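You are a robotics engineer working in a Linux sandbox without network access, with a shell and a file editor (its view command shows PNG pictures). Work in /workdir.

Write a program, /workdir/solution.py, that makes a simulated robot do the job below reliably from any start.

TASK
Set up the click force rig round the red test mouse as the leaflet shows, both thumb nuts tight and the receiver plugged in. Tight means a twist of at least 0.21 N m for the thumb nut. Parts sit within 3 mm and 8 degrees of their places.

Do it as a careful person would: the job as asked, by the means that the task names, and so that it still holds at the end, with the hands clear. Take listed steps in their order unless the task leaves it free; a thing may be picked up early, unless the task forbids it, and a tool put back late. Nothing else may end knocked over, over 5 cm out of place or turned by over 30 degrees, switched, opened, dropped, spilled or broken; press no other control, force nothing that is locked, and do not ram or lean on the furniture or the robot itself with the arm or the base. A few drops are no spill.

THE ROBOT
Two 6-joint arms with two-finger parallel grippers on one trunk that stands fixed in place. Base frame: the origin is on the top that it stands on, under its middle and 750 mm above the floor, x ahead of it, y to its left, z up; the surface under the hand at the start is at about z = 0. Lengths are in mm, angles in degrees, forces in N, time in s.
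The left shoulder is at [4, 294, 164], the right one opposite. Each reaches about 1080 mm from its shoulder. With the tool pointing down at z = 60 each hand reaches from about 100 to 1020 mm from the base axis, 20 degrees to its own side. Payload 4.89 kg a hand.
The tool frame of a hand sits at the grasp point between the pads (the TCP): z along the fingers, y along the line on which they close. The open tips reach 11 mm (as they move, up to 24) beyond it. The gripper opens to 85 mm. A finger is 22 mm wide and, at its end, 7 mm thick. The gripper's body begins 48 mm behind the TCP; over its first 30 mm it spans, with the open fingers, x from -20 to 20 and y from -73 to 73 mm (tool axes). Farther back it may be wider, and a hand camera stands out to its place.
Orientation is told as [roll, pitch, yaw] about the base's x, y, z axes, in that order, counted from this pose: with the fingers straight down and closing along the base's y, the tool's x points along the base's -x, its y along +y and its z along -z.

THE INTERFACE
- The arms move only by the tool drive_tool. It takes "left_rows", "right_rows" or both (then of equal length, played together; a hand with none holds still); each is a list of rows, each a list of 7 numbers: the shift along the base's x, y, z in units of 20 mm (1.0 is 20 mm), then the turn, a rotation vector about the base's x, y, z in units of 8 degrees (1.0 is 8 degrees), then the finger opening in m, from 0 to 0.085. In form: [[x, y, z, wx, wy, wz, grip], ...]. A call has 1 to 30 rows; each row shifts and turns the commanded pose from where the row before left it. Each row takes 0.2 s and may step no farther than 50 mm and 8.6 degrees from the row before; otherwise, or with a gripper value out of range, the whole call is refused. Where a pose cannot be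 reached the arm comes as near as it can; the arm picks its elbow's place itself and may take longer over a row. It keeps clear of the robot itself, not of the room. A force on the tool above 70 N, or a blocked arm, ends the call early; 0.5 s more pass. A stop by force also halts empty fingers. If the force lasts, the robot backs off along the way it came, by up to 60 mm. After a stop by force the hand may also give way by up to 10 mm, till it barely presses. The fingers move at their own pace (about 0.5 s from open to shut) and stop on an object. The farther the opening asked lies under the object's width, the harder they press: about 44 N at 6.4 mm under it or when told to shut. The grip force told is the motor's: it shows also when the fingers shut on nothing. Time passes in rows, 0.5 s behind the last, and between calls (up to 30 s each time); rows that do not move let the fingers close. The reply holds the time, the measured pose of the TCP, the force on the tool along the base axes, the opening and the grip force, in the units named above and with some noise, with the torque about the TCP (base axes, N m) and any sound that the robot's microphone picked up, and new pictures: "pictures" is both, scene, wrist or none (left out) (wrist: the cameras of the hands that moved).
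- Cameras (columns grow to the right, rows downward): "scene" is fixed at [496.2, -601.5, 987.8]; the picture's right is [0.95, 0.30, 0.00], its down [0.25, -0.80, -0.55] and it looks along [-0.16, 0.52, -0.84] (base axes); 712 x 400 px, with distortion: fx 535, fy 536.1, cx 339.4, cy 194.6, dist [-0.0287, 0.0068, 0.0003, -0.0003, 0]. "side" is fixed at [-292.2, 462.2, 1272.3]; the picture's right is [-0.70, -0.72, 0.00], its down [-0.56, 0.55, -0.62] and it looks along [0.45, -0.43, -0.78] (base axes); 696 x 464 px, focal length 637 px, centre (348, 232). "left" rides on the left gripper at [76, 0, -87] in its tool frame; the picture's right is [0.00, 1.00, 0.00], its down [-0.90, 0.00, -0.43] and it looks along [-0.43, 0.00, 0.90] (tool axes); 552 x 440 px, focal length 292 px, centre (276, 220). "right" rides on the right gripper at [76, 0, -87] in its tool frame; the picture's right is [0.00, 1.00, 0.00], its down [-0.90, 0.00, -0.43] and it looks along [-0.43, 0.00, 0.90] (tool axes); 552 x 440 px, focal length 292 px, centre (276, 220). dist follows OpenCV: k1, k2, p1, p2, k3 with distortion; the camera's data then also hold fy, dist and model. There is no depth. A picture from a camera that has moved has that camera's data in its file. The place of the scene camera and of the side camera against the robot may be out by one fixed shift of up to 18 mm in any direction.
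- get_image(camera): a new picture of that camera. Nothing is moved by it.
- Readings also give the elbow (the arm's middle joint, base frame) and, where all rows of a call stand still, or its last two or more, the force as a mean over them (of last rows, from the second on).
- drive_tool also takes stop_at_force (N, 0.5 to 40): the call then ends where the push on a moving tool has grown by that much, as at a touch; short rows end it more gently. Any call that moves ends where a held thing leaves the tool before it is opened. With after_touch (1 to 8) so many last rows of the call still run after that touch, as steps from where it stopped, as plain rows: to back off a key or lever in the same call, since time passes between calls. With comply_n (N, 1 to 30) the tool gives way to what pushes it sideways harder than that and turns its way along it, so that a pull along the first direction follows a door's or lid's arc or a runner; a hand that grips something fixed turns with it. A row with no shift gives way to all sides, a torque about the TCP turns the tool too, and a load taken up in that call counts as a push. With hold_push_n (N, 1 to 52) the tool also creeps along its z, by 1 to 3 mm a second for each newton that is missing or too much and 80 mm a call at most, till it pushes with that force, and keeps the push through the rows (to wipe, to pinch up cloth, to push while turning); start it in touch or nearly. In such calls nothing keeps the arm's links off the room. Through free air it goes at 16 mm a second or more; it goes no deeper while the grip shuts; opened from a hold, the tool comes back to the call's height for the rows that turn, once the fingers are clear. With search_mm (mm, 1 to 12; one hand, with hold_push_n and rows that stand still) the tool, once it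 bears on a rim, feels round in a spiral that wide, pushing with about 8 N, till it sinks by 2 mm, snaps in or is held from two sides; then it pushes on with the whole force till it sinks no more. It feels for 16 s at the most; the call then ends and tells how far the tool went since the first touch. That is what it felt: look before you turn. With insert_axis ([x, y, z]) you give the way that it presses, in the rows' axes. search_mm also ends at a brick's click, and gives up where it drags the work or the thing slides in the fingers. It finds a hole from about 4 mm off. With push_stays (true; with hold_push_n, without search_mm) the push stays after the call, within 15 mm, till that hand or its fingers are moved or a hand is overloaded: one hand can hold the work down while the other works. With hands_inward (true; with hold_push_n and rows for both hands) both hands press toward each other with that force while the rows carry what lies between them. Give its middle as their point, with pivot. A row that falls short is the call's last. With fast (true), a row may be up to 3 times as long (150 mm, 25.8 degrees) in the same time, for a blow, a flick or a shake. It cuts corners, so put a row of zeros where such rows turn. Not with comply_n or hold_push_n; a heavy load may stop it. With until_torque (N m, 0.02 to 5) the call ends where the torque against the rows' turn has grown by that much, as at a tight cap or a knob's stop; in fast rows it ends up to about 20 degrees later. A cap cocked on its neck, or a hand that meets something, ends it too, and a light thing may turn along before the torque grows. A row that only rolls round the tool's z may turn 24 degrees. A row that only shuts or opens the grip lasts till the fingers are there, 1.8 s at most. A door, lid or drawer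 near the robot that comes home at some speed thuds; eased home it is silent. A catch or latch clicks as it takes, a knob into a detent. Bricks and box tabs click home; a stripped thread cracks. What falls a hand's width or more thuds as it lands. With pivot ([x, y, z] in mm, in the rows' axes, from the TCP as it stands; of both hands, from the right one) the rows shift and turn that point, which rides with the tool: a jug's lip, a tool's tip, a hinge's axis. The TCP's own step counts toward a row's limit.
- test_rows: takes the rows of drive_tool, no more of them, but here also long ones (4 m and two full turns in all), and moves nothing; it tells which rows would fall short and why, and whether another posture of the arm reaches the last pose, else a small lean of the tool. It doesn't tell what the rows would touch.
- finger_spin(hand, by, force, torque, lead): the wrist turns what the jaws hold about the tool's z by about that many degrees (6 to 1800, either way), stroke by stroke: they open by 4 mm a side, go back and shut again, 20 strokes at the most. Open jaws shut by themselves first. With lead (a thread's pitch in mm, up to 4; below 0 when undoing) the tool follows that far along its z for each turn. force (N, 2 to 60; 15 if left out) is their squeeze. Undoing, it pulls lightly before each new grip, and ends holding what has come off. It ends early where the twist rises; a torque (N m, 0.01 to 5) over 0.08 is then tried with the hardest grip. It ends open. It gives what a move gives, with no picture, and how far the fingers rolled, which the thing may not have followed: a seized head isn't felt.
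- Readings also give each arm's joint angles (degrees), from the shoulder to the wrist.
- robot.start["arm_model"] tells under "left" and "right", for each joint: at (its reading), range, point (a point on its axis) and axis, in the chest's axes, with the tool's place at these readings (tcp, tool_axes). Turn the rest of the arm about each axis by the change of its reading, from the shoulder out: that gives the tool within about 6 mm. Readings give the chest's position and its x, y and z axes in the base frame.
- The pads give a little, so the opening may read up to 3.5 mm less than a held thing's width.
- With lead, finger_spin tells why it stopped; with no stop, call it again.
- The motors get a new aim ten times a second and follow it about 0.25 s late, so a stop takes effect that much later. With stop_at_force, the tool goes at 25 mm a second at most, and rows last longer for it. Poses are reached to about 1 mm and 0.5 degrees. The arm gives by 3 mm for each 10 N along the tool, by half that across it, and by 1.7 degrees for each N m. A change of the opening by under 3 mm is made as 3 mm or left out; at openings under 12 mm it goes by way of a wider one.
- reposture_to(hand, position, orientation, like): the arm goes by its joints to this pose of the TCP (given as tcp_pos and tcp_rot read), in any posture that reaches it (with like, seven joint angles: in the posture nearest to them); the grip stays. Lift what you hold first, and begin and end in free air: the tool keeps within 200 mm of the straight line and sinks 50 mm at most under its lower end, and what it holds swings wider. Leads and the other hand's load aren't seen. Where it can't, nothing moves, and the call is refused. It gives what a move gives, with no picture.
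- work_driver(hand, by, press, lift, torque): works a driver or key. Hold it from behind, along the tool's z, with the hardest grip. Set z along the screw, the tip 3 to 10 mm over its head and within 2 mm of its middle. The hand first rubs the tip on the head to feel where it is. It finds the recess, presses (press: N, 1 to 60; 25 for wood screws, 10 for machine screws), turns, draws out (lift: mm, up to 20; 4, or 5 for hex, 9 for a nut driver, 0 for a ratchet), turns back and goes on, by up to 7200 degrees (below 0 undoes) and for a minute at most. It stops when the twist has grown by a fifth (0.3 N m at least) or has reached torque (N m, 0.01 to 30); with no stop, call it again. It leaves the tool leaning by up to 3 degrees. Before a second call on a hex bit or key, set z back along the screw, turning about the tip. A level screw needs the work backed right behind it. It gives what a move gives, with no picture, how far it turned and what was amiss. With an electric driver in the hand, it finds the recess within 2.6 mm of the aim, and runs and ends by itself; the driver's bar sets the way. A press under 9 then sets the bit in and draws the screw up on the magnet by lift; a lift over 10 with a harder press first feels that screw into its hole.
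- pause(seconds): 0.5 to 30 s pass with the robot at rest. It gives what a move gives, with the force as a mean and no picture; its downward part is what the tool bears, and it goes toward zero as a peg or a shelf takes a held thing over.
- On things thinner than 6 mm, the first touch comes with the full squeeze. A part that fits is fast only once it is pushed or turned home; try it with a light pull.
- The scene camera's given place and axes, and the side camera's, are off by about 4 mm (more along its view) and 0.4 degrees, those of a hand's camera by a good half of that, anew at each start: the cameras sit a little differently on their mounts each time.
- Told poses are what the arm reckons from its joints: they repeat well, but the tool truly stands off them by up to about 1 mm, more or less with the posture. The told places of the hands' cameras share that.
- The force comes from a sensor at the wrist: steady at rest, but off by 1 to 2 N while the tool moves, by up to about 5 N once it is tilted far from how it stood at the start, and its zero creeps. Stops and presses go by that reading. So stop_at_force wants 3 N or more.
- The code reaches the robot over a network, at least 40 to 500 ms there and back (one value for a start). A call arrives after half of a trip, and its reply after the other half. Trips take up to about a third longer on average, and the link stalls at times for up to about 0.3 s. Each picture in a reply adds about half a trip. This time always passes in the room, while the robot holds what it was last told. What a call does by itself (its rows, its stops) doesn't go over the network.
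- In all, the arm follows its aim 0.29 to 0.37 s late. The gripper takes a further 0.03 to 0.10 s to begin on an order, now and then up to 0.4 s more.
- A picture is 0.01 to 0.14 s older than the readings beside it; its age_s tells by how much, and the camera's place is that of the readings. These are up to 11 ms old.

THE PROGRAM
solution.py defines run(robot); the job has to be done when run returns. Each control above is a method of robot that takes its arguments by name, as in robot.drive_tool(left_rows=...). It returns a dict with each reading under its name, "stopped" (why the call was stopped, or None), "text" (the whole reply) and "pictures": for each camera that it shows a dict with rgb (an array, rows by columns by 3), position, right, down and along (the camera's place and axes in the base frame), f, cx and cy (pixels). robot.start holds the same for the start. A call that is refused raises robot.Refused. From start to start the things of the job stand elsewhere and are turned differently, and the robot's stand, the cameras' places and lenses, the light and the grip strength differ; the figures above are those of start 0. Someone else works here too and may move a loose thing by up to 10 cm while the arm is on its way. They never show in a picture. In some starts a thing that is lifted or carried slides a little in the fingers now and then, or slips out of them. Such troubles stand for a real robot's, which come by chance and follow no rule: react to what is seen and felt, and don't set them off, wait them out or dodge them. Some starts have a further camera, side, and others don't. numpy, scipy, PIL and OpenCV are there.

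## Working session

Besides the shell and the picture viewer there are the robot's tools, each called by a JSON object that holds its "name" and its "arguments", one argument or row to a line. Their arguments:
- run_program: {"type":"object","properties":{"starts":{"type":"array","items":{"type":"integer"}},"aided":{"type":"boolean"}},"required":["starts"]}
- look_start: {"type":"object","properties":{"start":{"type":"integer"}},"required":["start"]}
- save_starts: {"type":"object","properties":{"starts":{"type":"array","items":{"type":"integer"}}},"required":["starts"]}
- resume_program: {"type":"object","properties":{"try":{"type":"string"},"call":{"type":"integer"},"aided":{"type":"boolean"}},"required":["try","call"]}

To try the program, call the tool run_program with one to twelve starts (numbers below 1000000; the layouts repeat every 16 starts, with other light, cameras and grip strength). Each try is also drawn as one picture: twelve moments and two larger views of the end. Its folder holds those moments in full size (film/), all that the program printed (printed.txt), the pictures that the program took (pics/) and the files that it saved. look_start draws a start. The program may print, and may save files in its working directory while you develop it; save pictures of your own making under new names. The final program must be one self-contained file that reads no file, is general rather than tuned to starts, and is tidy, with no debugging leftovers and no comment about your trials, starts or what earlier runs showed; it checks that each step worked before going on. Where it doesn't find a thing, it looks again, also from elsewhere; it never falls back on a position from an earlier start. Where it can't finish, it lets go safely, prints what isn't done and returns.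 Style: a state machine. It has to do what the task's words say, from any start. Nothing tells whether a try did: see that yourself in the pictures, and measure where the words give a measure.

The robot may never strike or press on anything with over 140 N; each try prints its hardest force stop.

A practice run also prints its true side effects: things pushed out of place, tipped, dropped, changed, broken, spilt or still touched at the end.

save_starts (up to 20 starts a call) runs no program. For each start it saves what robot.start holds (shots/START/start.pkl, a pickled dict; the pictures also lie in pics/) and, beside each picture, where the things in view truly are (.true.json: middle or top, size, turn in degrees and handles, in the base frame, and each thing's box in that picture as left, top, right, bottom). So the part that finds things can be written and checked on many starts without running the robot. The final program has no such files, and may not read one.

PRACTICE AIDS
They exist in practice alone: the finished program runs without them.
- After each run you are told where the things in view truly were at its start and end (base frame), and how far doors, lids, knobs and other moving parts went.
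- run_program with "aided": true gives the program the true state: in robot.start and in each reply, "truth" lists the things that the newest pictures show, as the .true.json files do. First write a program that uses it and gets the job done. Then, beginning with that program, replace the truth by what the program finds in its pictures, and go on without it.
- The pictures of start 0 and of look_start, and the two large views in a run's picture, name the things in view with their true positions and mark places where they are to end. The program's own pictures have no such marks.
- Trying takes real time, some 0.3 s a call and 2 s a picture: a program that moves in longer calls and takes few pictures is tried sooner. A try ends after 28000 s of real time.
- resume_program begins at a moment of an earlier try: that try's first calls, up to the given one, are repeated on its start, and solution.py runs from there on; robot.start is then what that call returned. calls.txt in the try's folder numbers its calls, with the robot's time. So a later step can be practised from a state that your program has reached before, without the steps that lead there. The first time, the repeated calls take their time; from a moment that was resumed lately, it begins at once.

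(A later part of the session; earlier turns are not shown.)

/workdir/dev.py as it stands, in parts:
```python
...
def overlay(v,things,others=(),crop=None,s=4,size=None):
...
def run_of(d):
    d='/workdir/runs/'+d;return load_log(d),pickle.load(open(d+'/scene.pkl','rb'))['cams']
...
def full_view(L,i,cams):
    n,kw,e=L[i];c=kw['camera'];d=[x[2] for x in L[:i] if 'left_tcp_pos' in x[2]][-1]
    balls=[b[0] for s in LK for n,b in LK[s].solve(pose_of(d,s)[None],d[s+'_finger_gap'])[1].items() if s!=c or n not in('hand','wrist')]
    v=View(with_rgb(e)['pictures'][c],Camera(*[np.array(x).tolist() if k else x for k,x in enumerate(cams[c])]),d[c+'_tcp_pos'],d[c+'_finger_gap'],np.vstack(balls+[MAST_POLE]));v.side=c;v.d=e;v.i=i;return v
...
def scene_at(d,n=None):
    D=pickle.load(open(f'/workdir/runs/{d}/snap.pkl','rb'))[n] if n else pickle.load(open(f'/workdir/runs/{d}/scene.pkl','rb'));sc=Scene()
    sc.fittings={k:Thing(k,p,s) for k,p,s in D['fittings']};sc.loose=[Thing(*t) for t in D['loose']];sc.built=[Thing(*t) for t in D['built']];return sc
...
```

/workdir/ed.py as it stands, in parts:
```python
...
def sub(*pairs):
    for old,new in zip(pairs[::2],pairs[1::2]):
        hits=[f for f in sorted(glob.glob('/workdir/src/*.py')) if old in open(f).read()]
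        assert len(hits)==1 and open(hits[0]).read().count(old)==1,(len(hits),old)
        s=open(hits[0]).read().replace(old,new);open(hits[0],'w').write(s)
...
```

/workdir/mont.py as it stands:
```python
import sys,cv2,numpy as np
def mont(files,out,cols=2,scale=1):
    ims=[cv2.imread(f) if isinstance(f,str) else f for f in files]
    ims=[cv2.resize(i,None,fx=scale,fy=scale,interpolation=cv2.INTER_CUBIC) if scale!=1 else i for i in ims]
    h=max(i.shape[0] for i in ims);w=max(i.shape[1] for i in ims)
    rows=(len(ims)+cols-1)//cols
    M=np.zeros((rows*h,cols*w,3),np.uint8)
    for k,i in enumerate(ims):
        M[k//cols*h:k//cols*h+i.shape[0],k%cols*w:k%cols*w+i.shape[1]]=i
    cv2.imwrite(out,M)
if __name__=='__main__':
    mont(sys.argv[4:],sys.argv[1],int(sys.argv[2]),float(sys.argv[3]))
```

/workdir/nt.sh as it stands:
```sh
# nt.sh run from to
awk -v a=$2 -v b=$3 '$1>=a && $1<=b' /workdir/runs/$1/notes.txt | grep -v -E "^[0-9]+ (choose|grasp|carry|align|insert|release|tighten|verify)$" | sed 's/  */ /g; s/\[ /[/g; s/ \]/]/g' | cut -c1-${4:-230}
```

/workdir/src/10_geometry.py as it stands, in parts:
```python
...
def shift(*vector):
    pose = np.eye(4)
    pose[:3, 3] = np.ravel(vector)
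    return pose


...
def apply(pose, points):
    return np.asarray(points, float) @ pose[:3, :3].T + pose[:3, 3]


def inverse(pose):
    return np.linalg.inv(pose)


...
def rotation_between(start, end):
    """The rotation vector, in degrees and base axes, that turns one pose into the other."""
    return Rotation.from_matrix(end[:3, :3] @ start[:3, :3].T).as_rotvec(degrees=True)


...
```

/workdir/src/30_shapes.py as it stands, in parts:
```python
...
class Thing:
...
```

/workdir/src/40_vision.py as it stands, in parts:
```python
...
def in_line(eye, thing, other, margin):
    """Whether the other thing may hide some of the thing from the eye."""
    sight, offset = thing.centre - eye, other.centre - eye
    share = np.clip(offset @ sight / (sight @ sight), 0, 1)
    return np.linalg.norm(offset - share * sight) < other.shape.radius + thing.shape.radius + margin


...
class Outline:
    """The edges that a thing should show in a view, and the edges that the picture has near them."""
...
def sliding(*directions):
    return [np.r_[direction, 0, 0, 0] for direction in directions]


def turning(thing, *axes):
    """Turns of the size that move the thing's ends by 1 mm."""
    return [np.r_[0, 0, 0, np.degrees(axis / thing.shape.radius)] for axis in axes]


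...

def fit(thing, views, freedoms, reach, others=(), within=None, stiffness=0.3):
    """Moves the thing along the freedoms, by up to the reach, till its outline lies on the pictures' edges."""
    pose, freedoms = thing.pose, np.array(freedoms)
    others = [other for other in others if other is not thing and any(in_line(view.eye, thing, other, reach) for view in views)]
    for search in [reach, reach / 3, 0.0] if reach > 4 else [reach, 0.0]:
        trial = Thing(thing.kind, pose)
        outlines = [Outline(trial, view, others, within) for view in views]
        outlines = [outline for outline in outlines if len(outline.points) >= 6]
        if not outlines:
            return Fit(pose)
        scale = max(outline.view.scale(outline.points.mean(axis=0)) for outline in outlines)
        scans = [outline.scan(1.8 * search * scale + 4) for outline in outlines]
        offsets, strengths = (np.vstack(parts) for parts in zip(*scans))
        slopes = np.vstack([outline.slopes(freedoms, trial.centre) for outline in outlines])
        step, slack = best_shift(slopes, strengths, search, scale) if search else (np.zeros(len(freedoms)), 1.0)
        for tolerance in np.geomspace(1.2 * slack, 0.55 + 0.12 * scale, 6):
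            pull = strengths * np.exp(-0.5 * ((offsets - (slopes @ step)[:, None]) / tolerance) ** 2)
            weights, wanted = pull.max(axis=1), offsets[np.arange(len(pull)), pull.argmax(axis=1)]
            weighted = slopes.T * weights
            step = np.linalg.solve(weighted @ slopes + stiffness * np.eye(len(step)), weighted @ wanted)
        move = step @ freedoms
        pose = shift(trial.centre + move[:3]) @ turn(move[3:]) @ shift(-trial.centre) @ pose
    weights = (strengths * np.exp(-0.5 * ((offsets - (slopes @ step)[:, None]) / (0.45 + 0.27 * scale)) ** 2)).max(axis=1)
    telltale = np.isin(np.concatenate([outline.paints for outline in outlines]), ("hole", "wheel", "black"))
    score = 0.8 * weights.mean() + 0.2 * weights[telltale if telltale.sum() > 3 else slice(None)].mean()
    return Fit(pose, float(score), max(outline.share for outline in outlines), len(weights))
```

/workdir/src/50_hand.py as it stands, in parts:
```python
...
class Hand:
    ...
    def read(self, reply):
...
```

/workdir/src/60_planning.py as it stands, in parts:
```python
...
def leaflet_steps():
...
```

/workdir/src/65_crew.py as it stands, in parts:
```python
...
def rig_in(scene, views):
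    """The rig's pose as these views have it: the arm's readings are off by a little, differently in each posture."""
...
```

View /workdir/o.png

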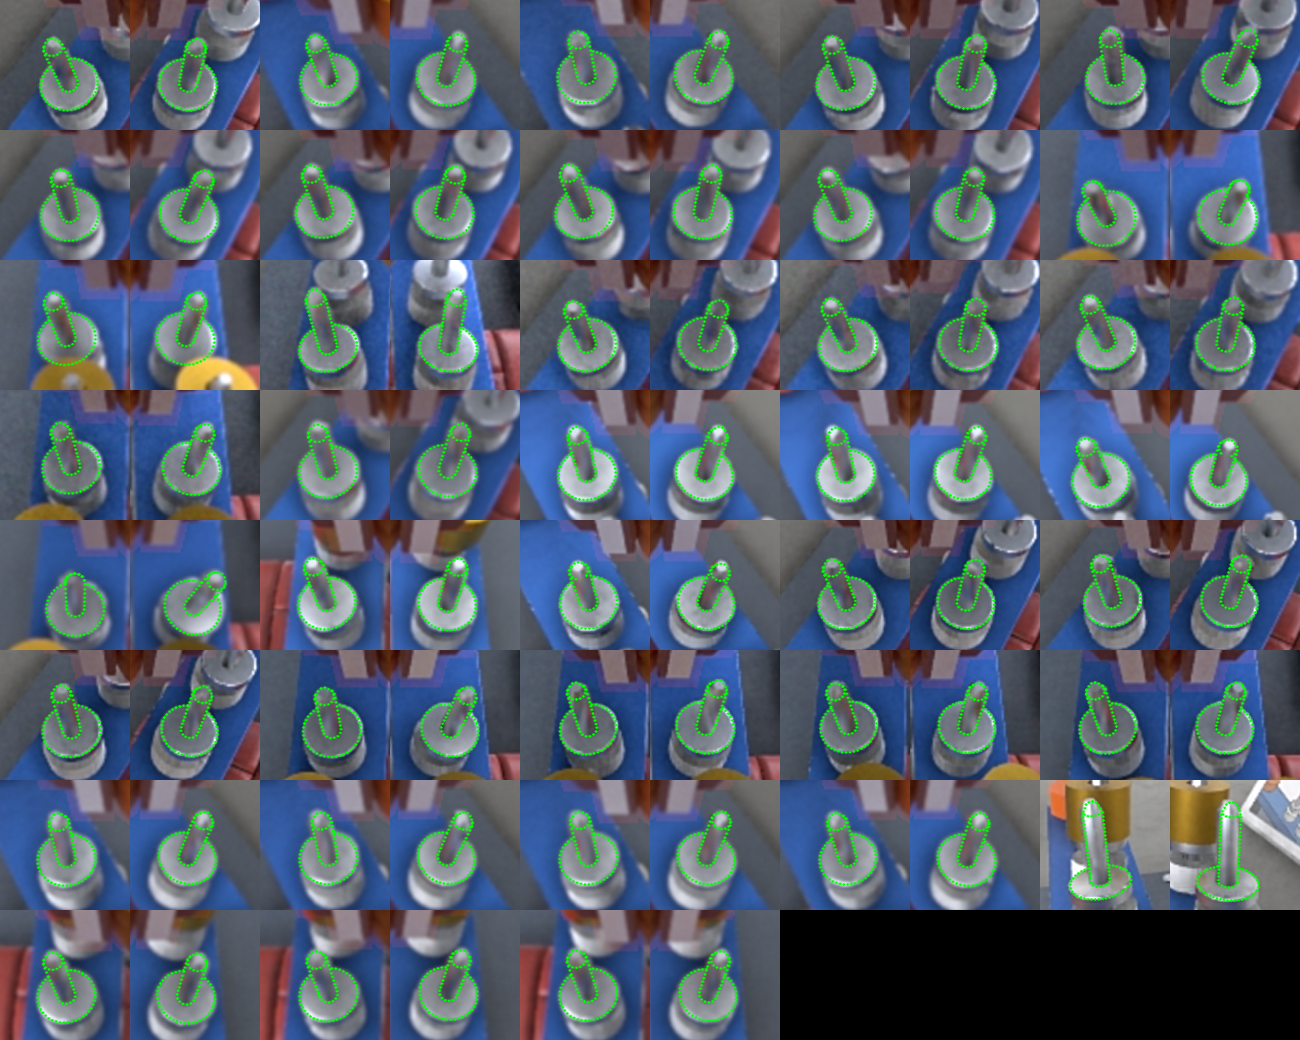

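```bash
cd /workdir && for f in runs/018_*/notes.txt runs/017_*/notes.txt; do echo -n "$f "; grep " rig " $f | tr -d '[]' | awk '{n++; for(i=3;i<=7;i++){s[i]+=$i;q[i]+=$i*$i}} END{for(i=3;i<=7;i++)printf "%.2f±%.2f ", s[i]/n, sqrt(q[i]/n-(s[i]/n)^2); print n}'; done; grep calib runs/018_start6/notes.txt; cat > w4.py <<'E'
exec(open('dev.py').read())
ims=[];d='018_start6'
L,C=run_of(d);sc=scene_at(d);st=leaflet_steps();P=sc.fittings['plate'].pose
sc.loose=[];sc.built=[Thing(s.kind,P@s.seat) for s in st if s.kind!='weight']
for n in (700,744):
    idx=[i for i in range(n-4,n+1) if L[i][0]=='get_image'][-2:];vs=[full_view(L,i,C) for i in idx]
    rig=rig_in(sc,vs);print(vs[0].side,(rig-P)[:3,3],[ (t['centre'],t['yaw']) for t in L[idx[0]][2]['truth'] if 'plate' in t['name']])
    for v in vs:ims.append(overlay(v,[Thing('plate',rig)],sc.built,s=1.25))
mont(ims,'o.png',2)
E
export OMP_NUM_THREADS=1; python w4.py; sed -n '/^def calibrated_mount/,/^def /p' src/45_finding.py
```

```text
runs/018_start1/notes.txt 0.14±0.31 0.11±0.36 0.07±0.41 -0.04±0.17 0.47±0.08 101
runs/018_start13/notes.txt 0.20±0.23 -0.16±0.36 0.14±0.31 0.02±0.09 0.45±0.11 66
runs/018_start14/notes.txt 0.03±0.45 -0.33±0.61 0.14±0.41 0.06±0.13 0.53±0.11 55
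runs/018_start15/notes.txt 0.12±0.22 0.22±0.17 0.19±0.26 0.03±0.10 0.46±0.09 98
runs/018_start5/notes.txt -0.02±0.24 0.40±0.30 0.07±0.36 0.02±0.08 0.47±0.09 89
runs/018_start6/notes.txt -0.46±0.67 0.52±0.57 0.06±0.82 -0.05±0.30 0.43±0.11 104
runs/018_start7/notes.txt 0.03±0.23 0.28±0.26 0.14±0.44 0.05±0.08 0.51±0.09 102
runs/018_start9/notes.txt 0.62±0.40 0.67±0.37 0.01±0.50 -0.25±0.26 0.46±0.10 94
runs/017_start1/notes.txt 0.02±0.29 -0.25±0.29 -0.20±0.42 0.02±0.11 0.55±0.06 22
runs/017_start10/notes.txt 0.03±0.41 0.27±0.35 -0.06±0.43 -0.07±0.13 0.48±0.09 47
runs/017_start11/notes.txt 0.30±0.32 0.43±0.31 -0.05±0.30 0.19±0.15 0.48±0.08 46
runs/017_start12/notes.txt -0.33±0.38 0.16±0.34 0.14±0.56 0.08±0.18 0.46±0.09 47
runs/017_start2/notes.txt -0.19±0.22 -0.06±0.24 -0.15±0.36 -0.19±0.11 0.53±0.09 46
runs/017_start3/notes.txt -0.01±0.40 0.30±0.27 -0.06±0.40 0.09±0.15 0.57±0.08 51
29 calib right 4 [-0.91 -0.12  0.92 -0.1  -0.01  0.03] [259.89  19.84   0.  ] 0.12
40 calib left 4 [ 0.54  0.18 -3.89 -0.03 -0.04 -0.05] [260.95  19.34   0.  ] 0.15
right [0.99 1.61 0.46] []
right [ 0.87 -0.39  2.27] []
def calibrated_mount(plate, views):
    """How a hand's camera sits off its told place, from views of the plate at several rolls of the wrist."""
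    found = []
    for view in views:
        pose = fit(plate, [view], sliding(X, Y, Z), 8).pose
        pose = fit(Thing("plate", pose), [view], sliding(X, Y, Z) + turning(plate, X, Y, Z), 0).pose
        outline = Outline(Thing("plate", pose), view)
        offsets, strengths = outline.scan(2)
        pull = strengths * np.exp(-offsets ** 2)
        edge = outline.pixels + outline.normals * offsets[np.arange(len(pull)), pull.argmax(axis=1), None]
        weights = pull.max(axis=1) * np.where(outline.paints == "hole", 1.0, 0.3)
        found.append((view, apply(inverse(pose), outline.points), edge, outline.normals * weights[:, None]))

    def plate_pose(values):
        return shift(values[6], values[7], 0) @ plate.pose @ turn(values[8:11])

    def misfit(values):
        rows = [values[:3] / 20, values[3:6] / 0.8, values[8:10] / 0.3]
        for view, points, edge, normals in found:
            view.place(values[:6])
            rows.append(((view.project(apply(plate_pose(values), points)) - edge) * normals).sum(axis=1))
        return np.concatenate(rows)

    values = least_squares(misfit, np.zeros(11), loss="soft_l1", f_scale=0.3).x
    return values[:6], plate_pose(values), float(np.std(misfit(values)))


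# ---------------------------------------------------------------------------- finding things

def dark_spots(view, z):
```

View /workdir/o.png

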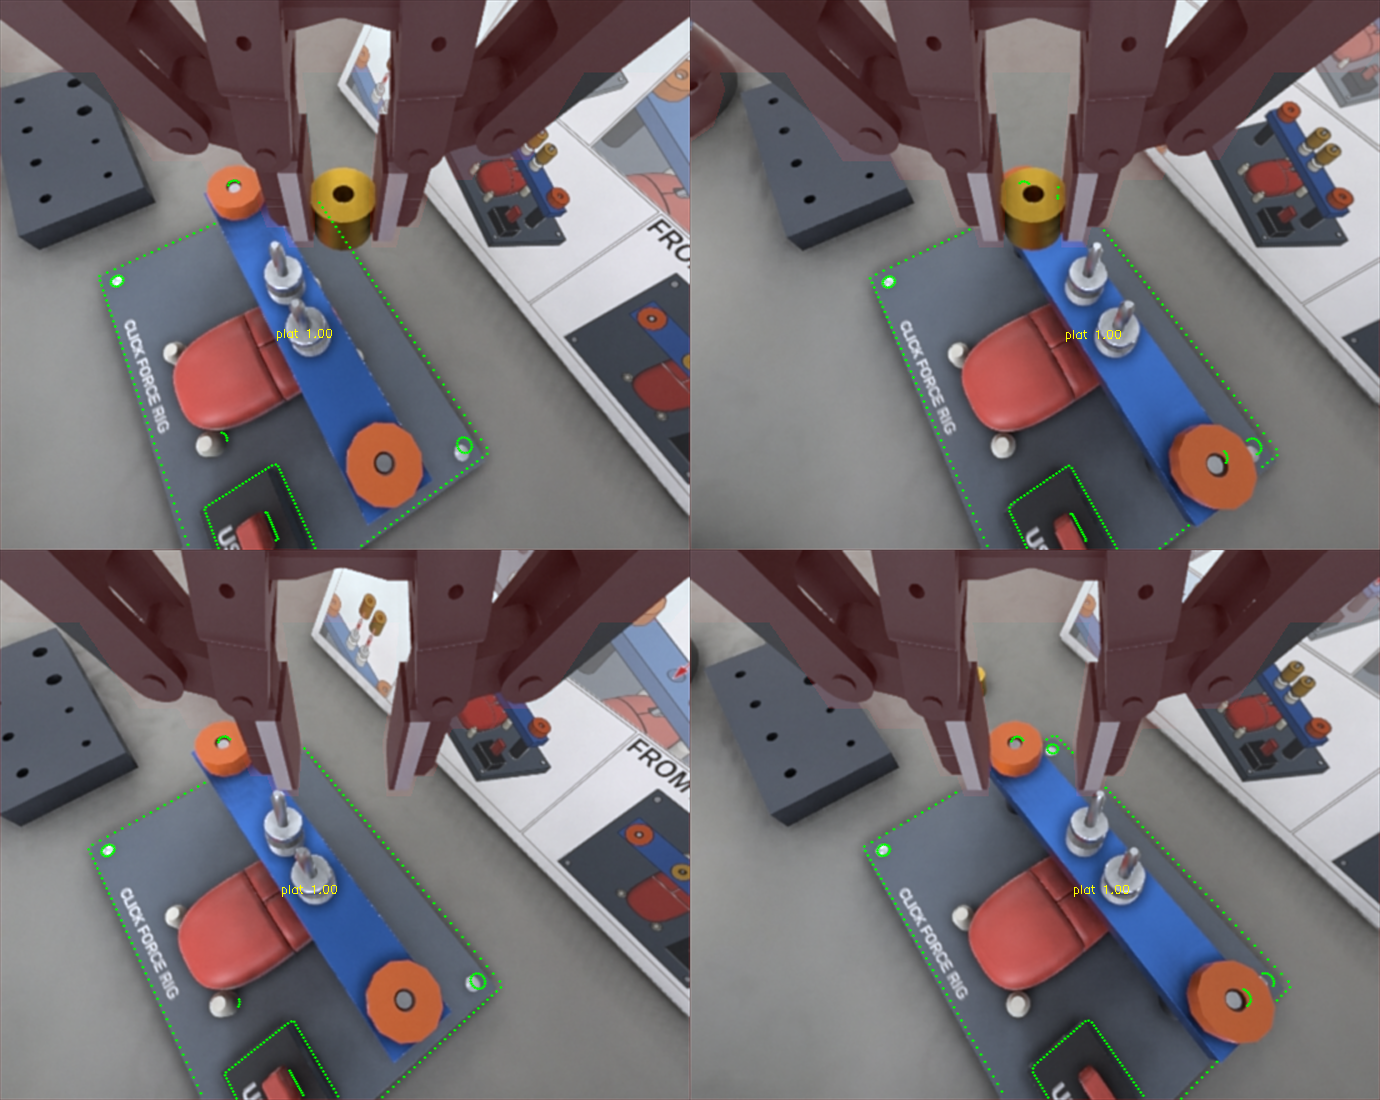

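```bash
cd /workdir && cat ed.py && python - <<'E'
from ed import *
sub('src/40_vision.py','''def fit(thing, views, freedoms, reach, others=(), within=None, stiffness=0.3):
    """Moves the thing along the freedoms, by up to the reach, till its outline lies on the pictures' edges."""
    pose, freedoms = thing.pose, np.array(freedoms)
    others = [other for other in others if other is not thing and any(in_line(view.eye, thing, other, reach) for view in views)]
''','''def fit(thing, views, freedoms, reach, others=(), within=None, stiffness=0.3, riders=()):
    """Moves the thing and its riders along the freedoms, by up to the reach, till their outlines lie on the pictures' edges."""
    pose, freedoms = thing.pose, np.array(freedoms)
    in_front = {each: [other for other in others if other is not each and any(in_line(view.eye, each, other, reach) for view in views)]
                for each in (thing, *riders)}
''')
sub('src/40_vision.py','''        outlines = [Outline(trial, view, others, within) for view in views]
''','''        outlines = [Outline(Thing(each.kind, pose @ inverse(thing.pose) @ each.pose), view, in_front[each], within)
                    for each in in_front for view in views]
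''')
E
cat > w5.py <<'E'
exec(open('dev.py').read())
for d in sys.argv[1:]:
    L,C=run_of(d);S=pickle.load(open(f'runs/{d}/snap.pkl','rb'));R=collections.defaultdict(list)
    for l in open(f'runs/{d}/notes.txt'):
        w=l.split()
        if len(w)>1 and w[1]=='rig':
            n=int(w[0]);idx=[i for i in range(n-2,n+1) if L[i][0]=='get_image'][-2:];sc=scene_at(d,max(k for k in S if k<n));P=sc.fittings['plate']
            if len(sc.built)<4 or len(R['late',L[idx[0]][1]['camera'][0],''])>14:continue
            vs=[full_view(L,i,C) for i in idx];ph='late' if len(sc.built)>10 else 'mid';sc.loose=[]
            for t in sc.built:
                if t.kind=='bridge':t.pose=shift(-.8,0,0)@t.pose;br=t
            for kinds in ('','pin','pin nut','pin nut bridge')[:4 if ph=='late' else 2]:
                f=fit(P,vs,sliding(X,Y,Z)+turning(P,Z),1.5,sc.things,riders=[t for t in sc.built if t.kind in kinds])
                R[ph,vs[0].side[0],kinds].append([*apply(f.pose-P.pose,(25,0,0)),rotation_between(P.pose,f.pose)[2],f.score])
                if kinds=='pin nut':
                    b=Thing('bridge',f.pose@inverse(P.pose)@br.pose);g=fit(b,vs,sliding(X,Y,Z)+turning(b,Z),1.5,[t for t in sc.things if t is not br])
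                    R[ph,vs[0].side[0],'~bridge'].append([*(g.pose-b.pose)[:3,3],rotation_between(b.pose,g.pose)[2],g.score])
    for k in sorted(R):
        if len(R[k])>4:print(d[9:],*k,len(R[k]),np.mean(R[k],0),np.std(R[k],0)[:4])
E
export OMP_NUM_THREADS=1; python w5.py 018_start6 018_start14 > a.txt & python w5.py 018_start9 017_start12 > b.txt; wait; cat a.txt b.txt
```

```text
import glob
def sub(*pairs):
    for old,new in zip(pairs[::2],pairs[1::2]):
        hits=[f for f in sorted(glob.glob('/workdir/src/*.py')) if old in open(f).read()]
        assert len(hits)==1 and open(hits[0]).read().count(old)==1,(len(hits),old)
        s=open(hits[0]).read().replace(old,new);open(hits[0],'w').write(s)
def between(a,b,new):
    hits=[f for f in sorted(glob.glob('/workdir/src/*.py')) if a in open(f).read()];assert len(hits)==1,(hits,a)
    s=open(hits[0]).read();assert s.count(a)==1,a;i=s.index(a);j=len(s) if b is None else s.index(b,i+1);open(hits[0],'w').write(s[:i]+new+s[j:])Traceback (most recent call last):
  File "<stdin>", line 2, in <module>
  File "/workdir/ed.py", line 5, in sub
    assert len(hits)==1 and open(hits[0]).read().count(old)==1,(len(hits),old)
           ^^^^^^^^^^^^^^^^^^^^^^^^^^^^^^^^^^^^^^^^^^^^^^^^^^^
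AssertionError: (0, 'src/40_vision.py')
Traceback (most recent call last):
  File "/workdir/w5.py", line 13, in <module>
    f=fit(P,vs,sliding(X,Y,Z)+turning(P,Z),1.5,sc.things,riders=[t for t in sc.built if t.kind in kinds])
TypeError: fit() got an unexpected keyword argument 'riders'
Traceback (most recent call last):
  File "/workdir/w5.py", line 13, in <module>
    f=fit(P,vs,sliding(X,Y,Z)+turning(P,Z),1.5,sc.things,riders=[t for t in sc.built if t.kind in kinds])
TypeError: fit() got an unexpected keyword argument 'riders'
```

```bash
cd /workdir && python - <<'E'
from ed import *
sub('''def fit(thing, views, freedoms, reach, others=(), within=None, stiffness=0.3):
    """Moves the thing along the freedoms, by up to the reach, till its outline lies on the pictures' edges."""
    pose, freedoms = thing.pose, np.array(freedoms)
    others = [other for other in others if other is not thing and any(in_line(view.eye, thing, other, reach) for view in views)]
''','''def fit(thing, views, freedoms, reach, others=(), within=None, stiffness=0.3, riders=()):
    """Moves the thing and its riders along the freedoms, by up to the reach, till their outlines lie on the pictures' edges."""
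    pose, freedoms = thing.pose, np.array(freedoms)
    in_front = {each: [other for other in others if other is not each and any(in_line(view.eye, each, other, reach) for view in views)]
                for each in (thing, *riders)}
''','''        outlines = [Outline(trial, view, others, within) for view in views]
''','''        outlines = [Outline(Thing(each.kind, pose @ inverse(thing.pose) @ each.pose), view, in_front[each], within)
                    for each in in_front for view in views]
''')
E
export OMP_NUM_THREADS=1; python w5.py 018_start6 018_start14 > a.txt & python w5.py 018_start9 017_start12 > b.txt; wait; cat a.txt b.txt | sed 's/  */ /g'
```

```text
6 late l 15 [-0.16 0.19 -0.05 0. 0.4 ] [0.21 0.27 0.17 0.07]
6 late l pin 15 [-0.17 0.25 0.24 0.05 0.45] [0.13 0.23 0.24 0.04]
6 late l pin nut 15 [-0.32 0.19 -0.14 0.02 0.59] [0.17 0.21 0.12 0.05]
6 late l pin nut bridge 15 [-0.25 0.2 -0.1 0.03 0.57] [0.12 0.19 0.14 0.04]
6 late l ~bridge 15 [ 0.83 0.44 -1.35 -0.14 0.56] [0.85 0.67 2.17 0.09]
6 late r 15 [-0.2 0.79 0.41 0.04 0.39] [0.92 0.67 1.23 0.48]
6 late r pin 15 [-0.92 0.39 0.37 -0.27 0.43] [0.3 0.23 0.93 0.21]
6 late r pin nut 15 [-1.05 0.58 -0.41 -0.21 0.6 ] [0.18 0.15 0.15 0.03]
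6 late r pin nut bridge 15 [-0.97 0.59 -0.44 -0.22 0.6 ] [0.22 0.16 0.16 0.03]
6 late r ~bridge 15 [ 0.19 0.02 -1.31 -0.01 0.68] [0.93 0.68 2.11 0.07]
6 mid l 14 [-0.2 0.18 0. -0.01 0.44] [0.32 0.27 0.27 0.13]
6 mid l pin 14 [-0.28 0.12 0.05 0. 0.48] [0.17 0.26 0.25 0.05]
14 late l 14 [ 0.43 0.4 0.26 -0. 0.5 ] [0.3 0.25 0.54 0.08]
14 late l pin 14 [0.33 0.28 0.14 0.01 0.55] [0.24 0.19 0.43 0.05]
14 late l pin nut 14 [ 0.11 0.05 -0.28 -0. 0.67] [0.15 0.09 0.16 0.05]
14 late l pin nut bridge 14 [ 0.19 0.07 -0.23 -0.01 0.67] [0.13 0.09 0.18 0.06]
14 late l ~bridge 14 [ 0.55 0.11 -0.65 -0.03 0.68] [0.41 0.23 1.13 0.06]
14 late r 15 [-0.09 -0.99 0.18 0.09 0.49] [0.24 0.22 0.36 0.09]
14 late r pin 15 [-0.12 -1. 0.21 0.09 0.53] [0.23 0.16 0.25 0.05]
14 late r pin nut 15 [-0.25 -0.97 -0.07 0.12 0.64] [0.3 0.2 0.23 0.06]
14 late r pin nut bridge 15 [-0.15 -0.95 -0.05 0.11 0.63] [0.32 0.2 0.23 0.07]
14 late r ~bridge 15 [ 0.98 0.46 -1.79 -0.05 0.66] [0.93 0.57 2.47 0.07]
14 mid l 6 [ 0.14 -0.02 -0.04 -0.01 0.55] [0.21 0.18 0.21 0.06]
14 mid l pin 6 [ 0.16 -0. -0.06 -0.02 0.59] [0.22 0.18 0.2 0.04]
14 mid r 8 [-0.06 -0.9 0.22 0.22 0.44] [0.69 0.26 0.48 0.19]
14 mid r pin 8 [-0.25 -0.9 0.06 0.13 0.5 ] [0.51 0.24 0.27 0.05]
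9 late l 7 [0.74 0.59 0.05 0.03 0.48] [0.35 0.34 0.28 0.11]
9 late l pin 7 [ 0.6 0.56 -0.03 0.06 0.56] [0.27 0.29 0.3 0.07]
9 late l pin nut 7 [ 0.42 0.43 -0.29 -0. 0.69] [0.24 0.34 0.13 0.03]
9 late l pin nut bridge 7 [ 0.46 0.41 -0.28 -0.02 0.69] [0.25 0.35 0.13 0.04]
9 late l ~bridge 7 [ 0.51 -0.11 -1.05 -0.04 0.68] [0.68 0.57 1.93 0.05]
9 late r 15 [ 0.69 0.84 -0.13 -0.35 0.4 ] [0.5 0.53 0.67 0.32]
9 late r pin 15 [ 0.5 0.59 -0.05 -0.4 0.47] [0.26 0.23 0.14 0.1 ]
9 late r pin nut 15 [ 0.27 0.55 -0.28 -0.39 0.6 ] [0.24 0.18 0.23 0.03]
9 late r pin nut bridge 15 [ 0.36 0.52 -0.28 -0.42 0.6 ] [0.22 0.19 0.23 0.03]
9 late r ~bridge 15 [ 0.27 -0.61 -1.2 -0.04 0.64] [1.08 0.94 2.42 0.09]
9 mid l 10 [ 0.39 0.21 -0.14 -0.01 0.53] [0.2 0.11 0.19 0.07]
9 mid l pin 10 [ 0.37 0.25 -0.16 0.03 0.59] [0.11 0.11 0.15 0.04]
12 late r 15 [-0.45 0.23 0.47 0.12 0.43] [0.56 0.56 0.84 0.33]
12 late r pin 15 [-0.55 0.26 0.21 0.14 0.5 ] [0.15 0.34 0.53 0.08]
12 late r pin nut 15 [-0.58 0.24 -0.12 0.17 0.65] [0.17 0.27 0.17 0.03]
12 late r pin nut bridge 15 [-0.52 0.25 -0.15 0.16 0.66] [0.19 0.27 0.18 0.04]
12 late r ~bridge 15 [ 0.61 0.32 -1.21 -0. 0.68] [0.28 0.25 0.78 0.08]
12 mid l 12 [-0.1 0.14 0.09 0.03 0.48] [0.16 0.12 0.18 0.05]
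12 mid l pin 12 [-0.13 0.1 0.05 0.02 0.55] [0.18 0.14 0.24 0.04]
```

```bash
cd /workdir && sed -n 203,220p src/70_job.py; sh nt.sh 018_start14 692 740 110 | grep -v " rig "
```

```text
        if step.guide:
            ideal = rig @ step.guide.seat
            guide = part_on(ideal, step.guide, self.scene, views)
            if guide is None:
                self.plan.tries += 1
                if self.plan.tries >= 2:
                    self.reopen(step.guide)
                raise Trouble(f"the {step.guide.name} does not show in its place")
            others = [thing for thing in self.scene.things if thing is not step.guide.part]
            found = fit(guide, views, sliding(X, Y, Z), 0, others, within=(self.mouth[:3, 3], 32))
            self.mouth[:3, 3] = apply(found.pose @ inverse(ideal), self.mouth[:3, 3])
            note(self, ' guide', self.mouth[:3, 3] - raised(self.goal, step.depth)[:3, 3], found.pose[:3, 3] - ideal[:3, 3], found.score, found.edges)  # DEV
            self.goal = raised(self.mouth, -step.depth)
        if step.delicate:
            self.goal = rig @ step.leaning(WEIGHT_REST * (step.kind == "weight"))
        return self.enter

    # ------------------------------------------------------------------------ putting in place
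692 TROUBLE the weight does not come off
692 recover
699 on plunger [0.45 1.24 -0.39] 4.53 0.28
704 on plunger [-0.35 0.18 -2.46] 0.95 0.3
709 on plunger [-0.27 -0.12 38.76] 2.31 0.17
709 search
```

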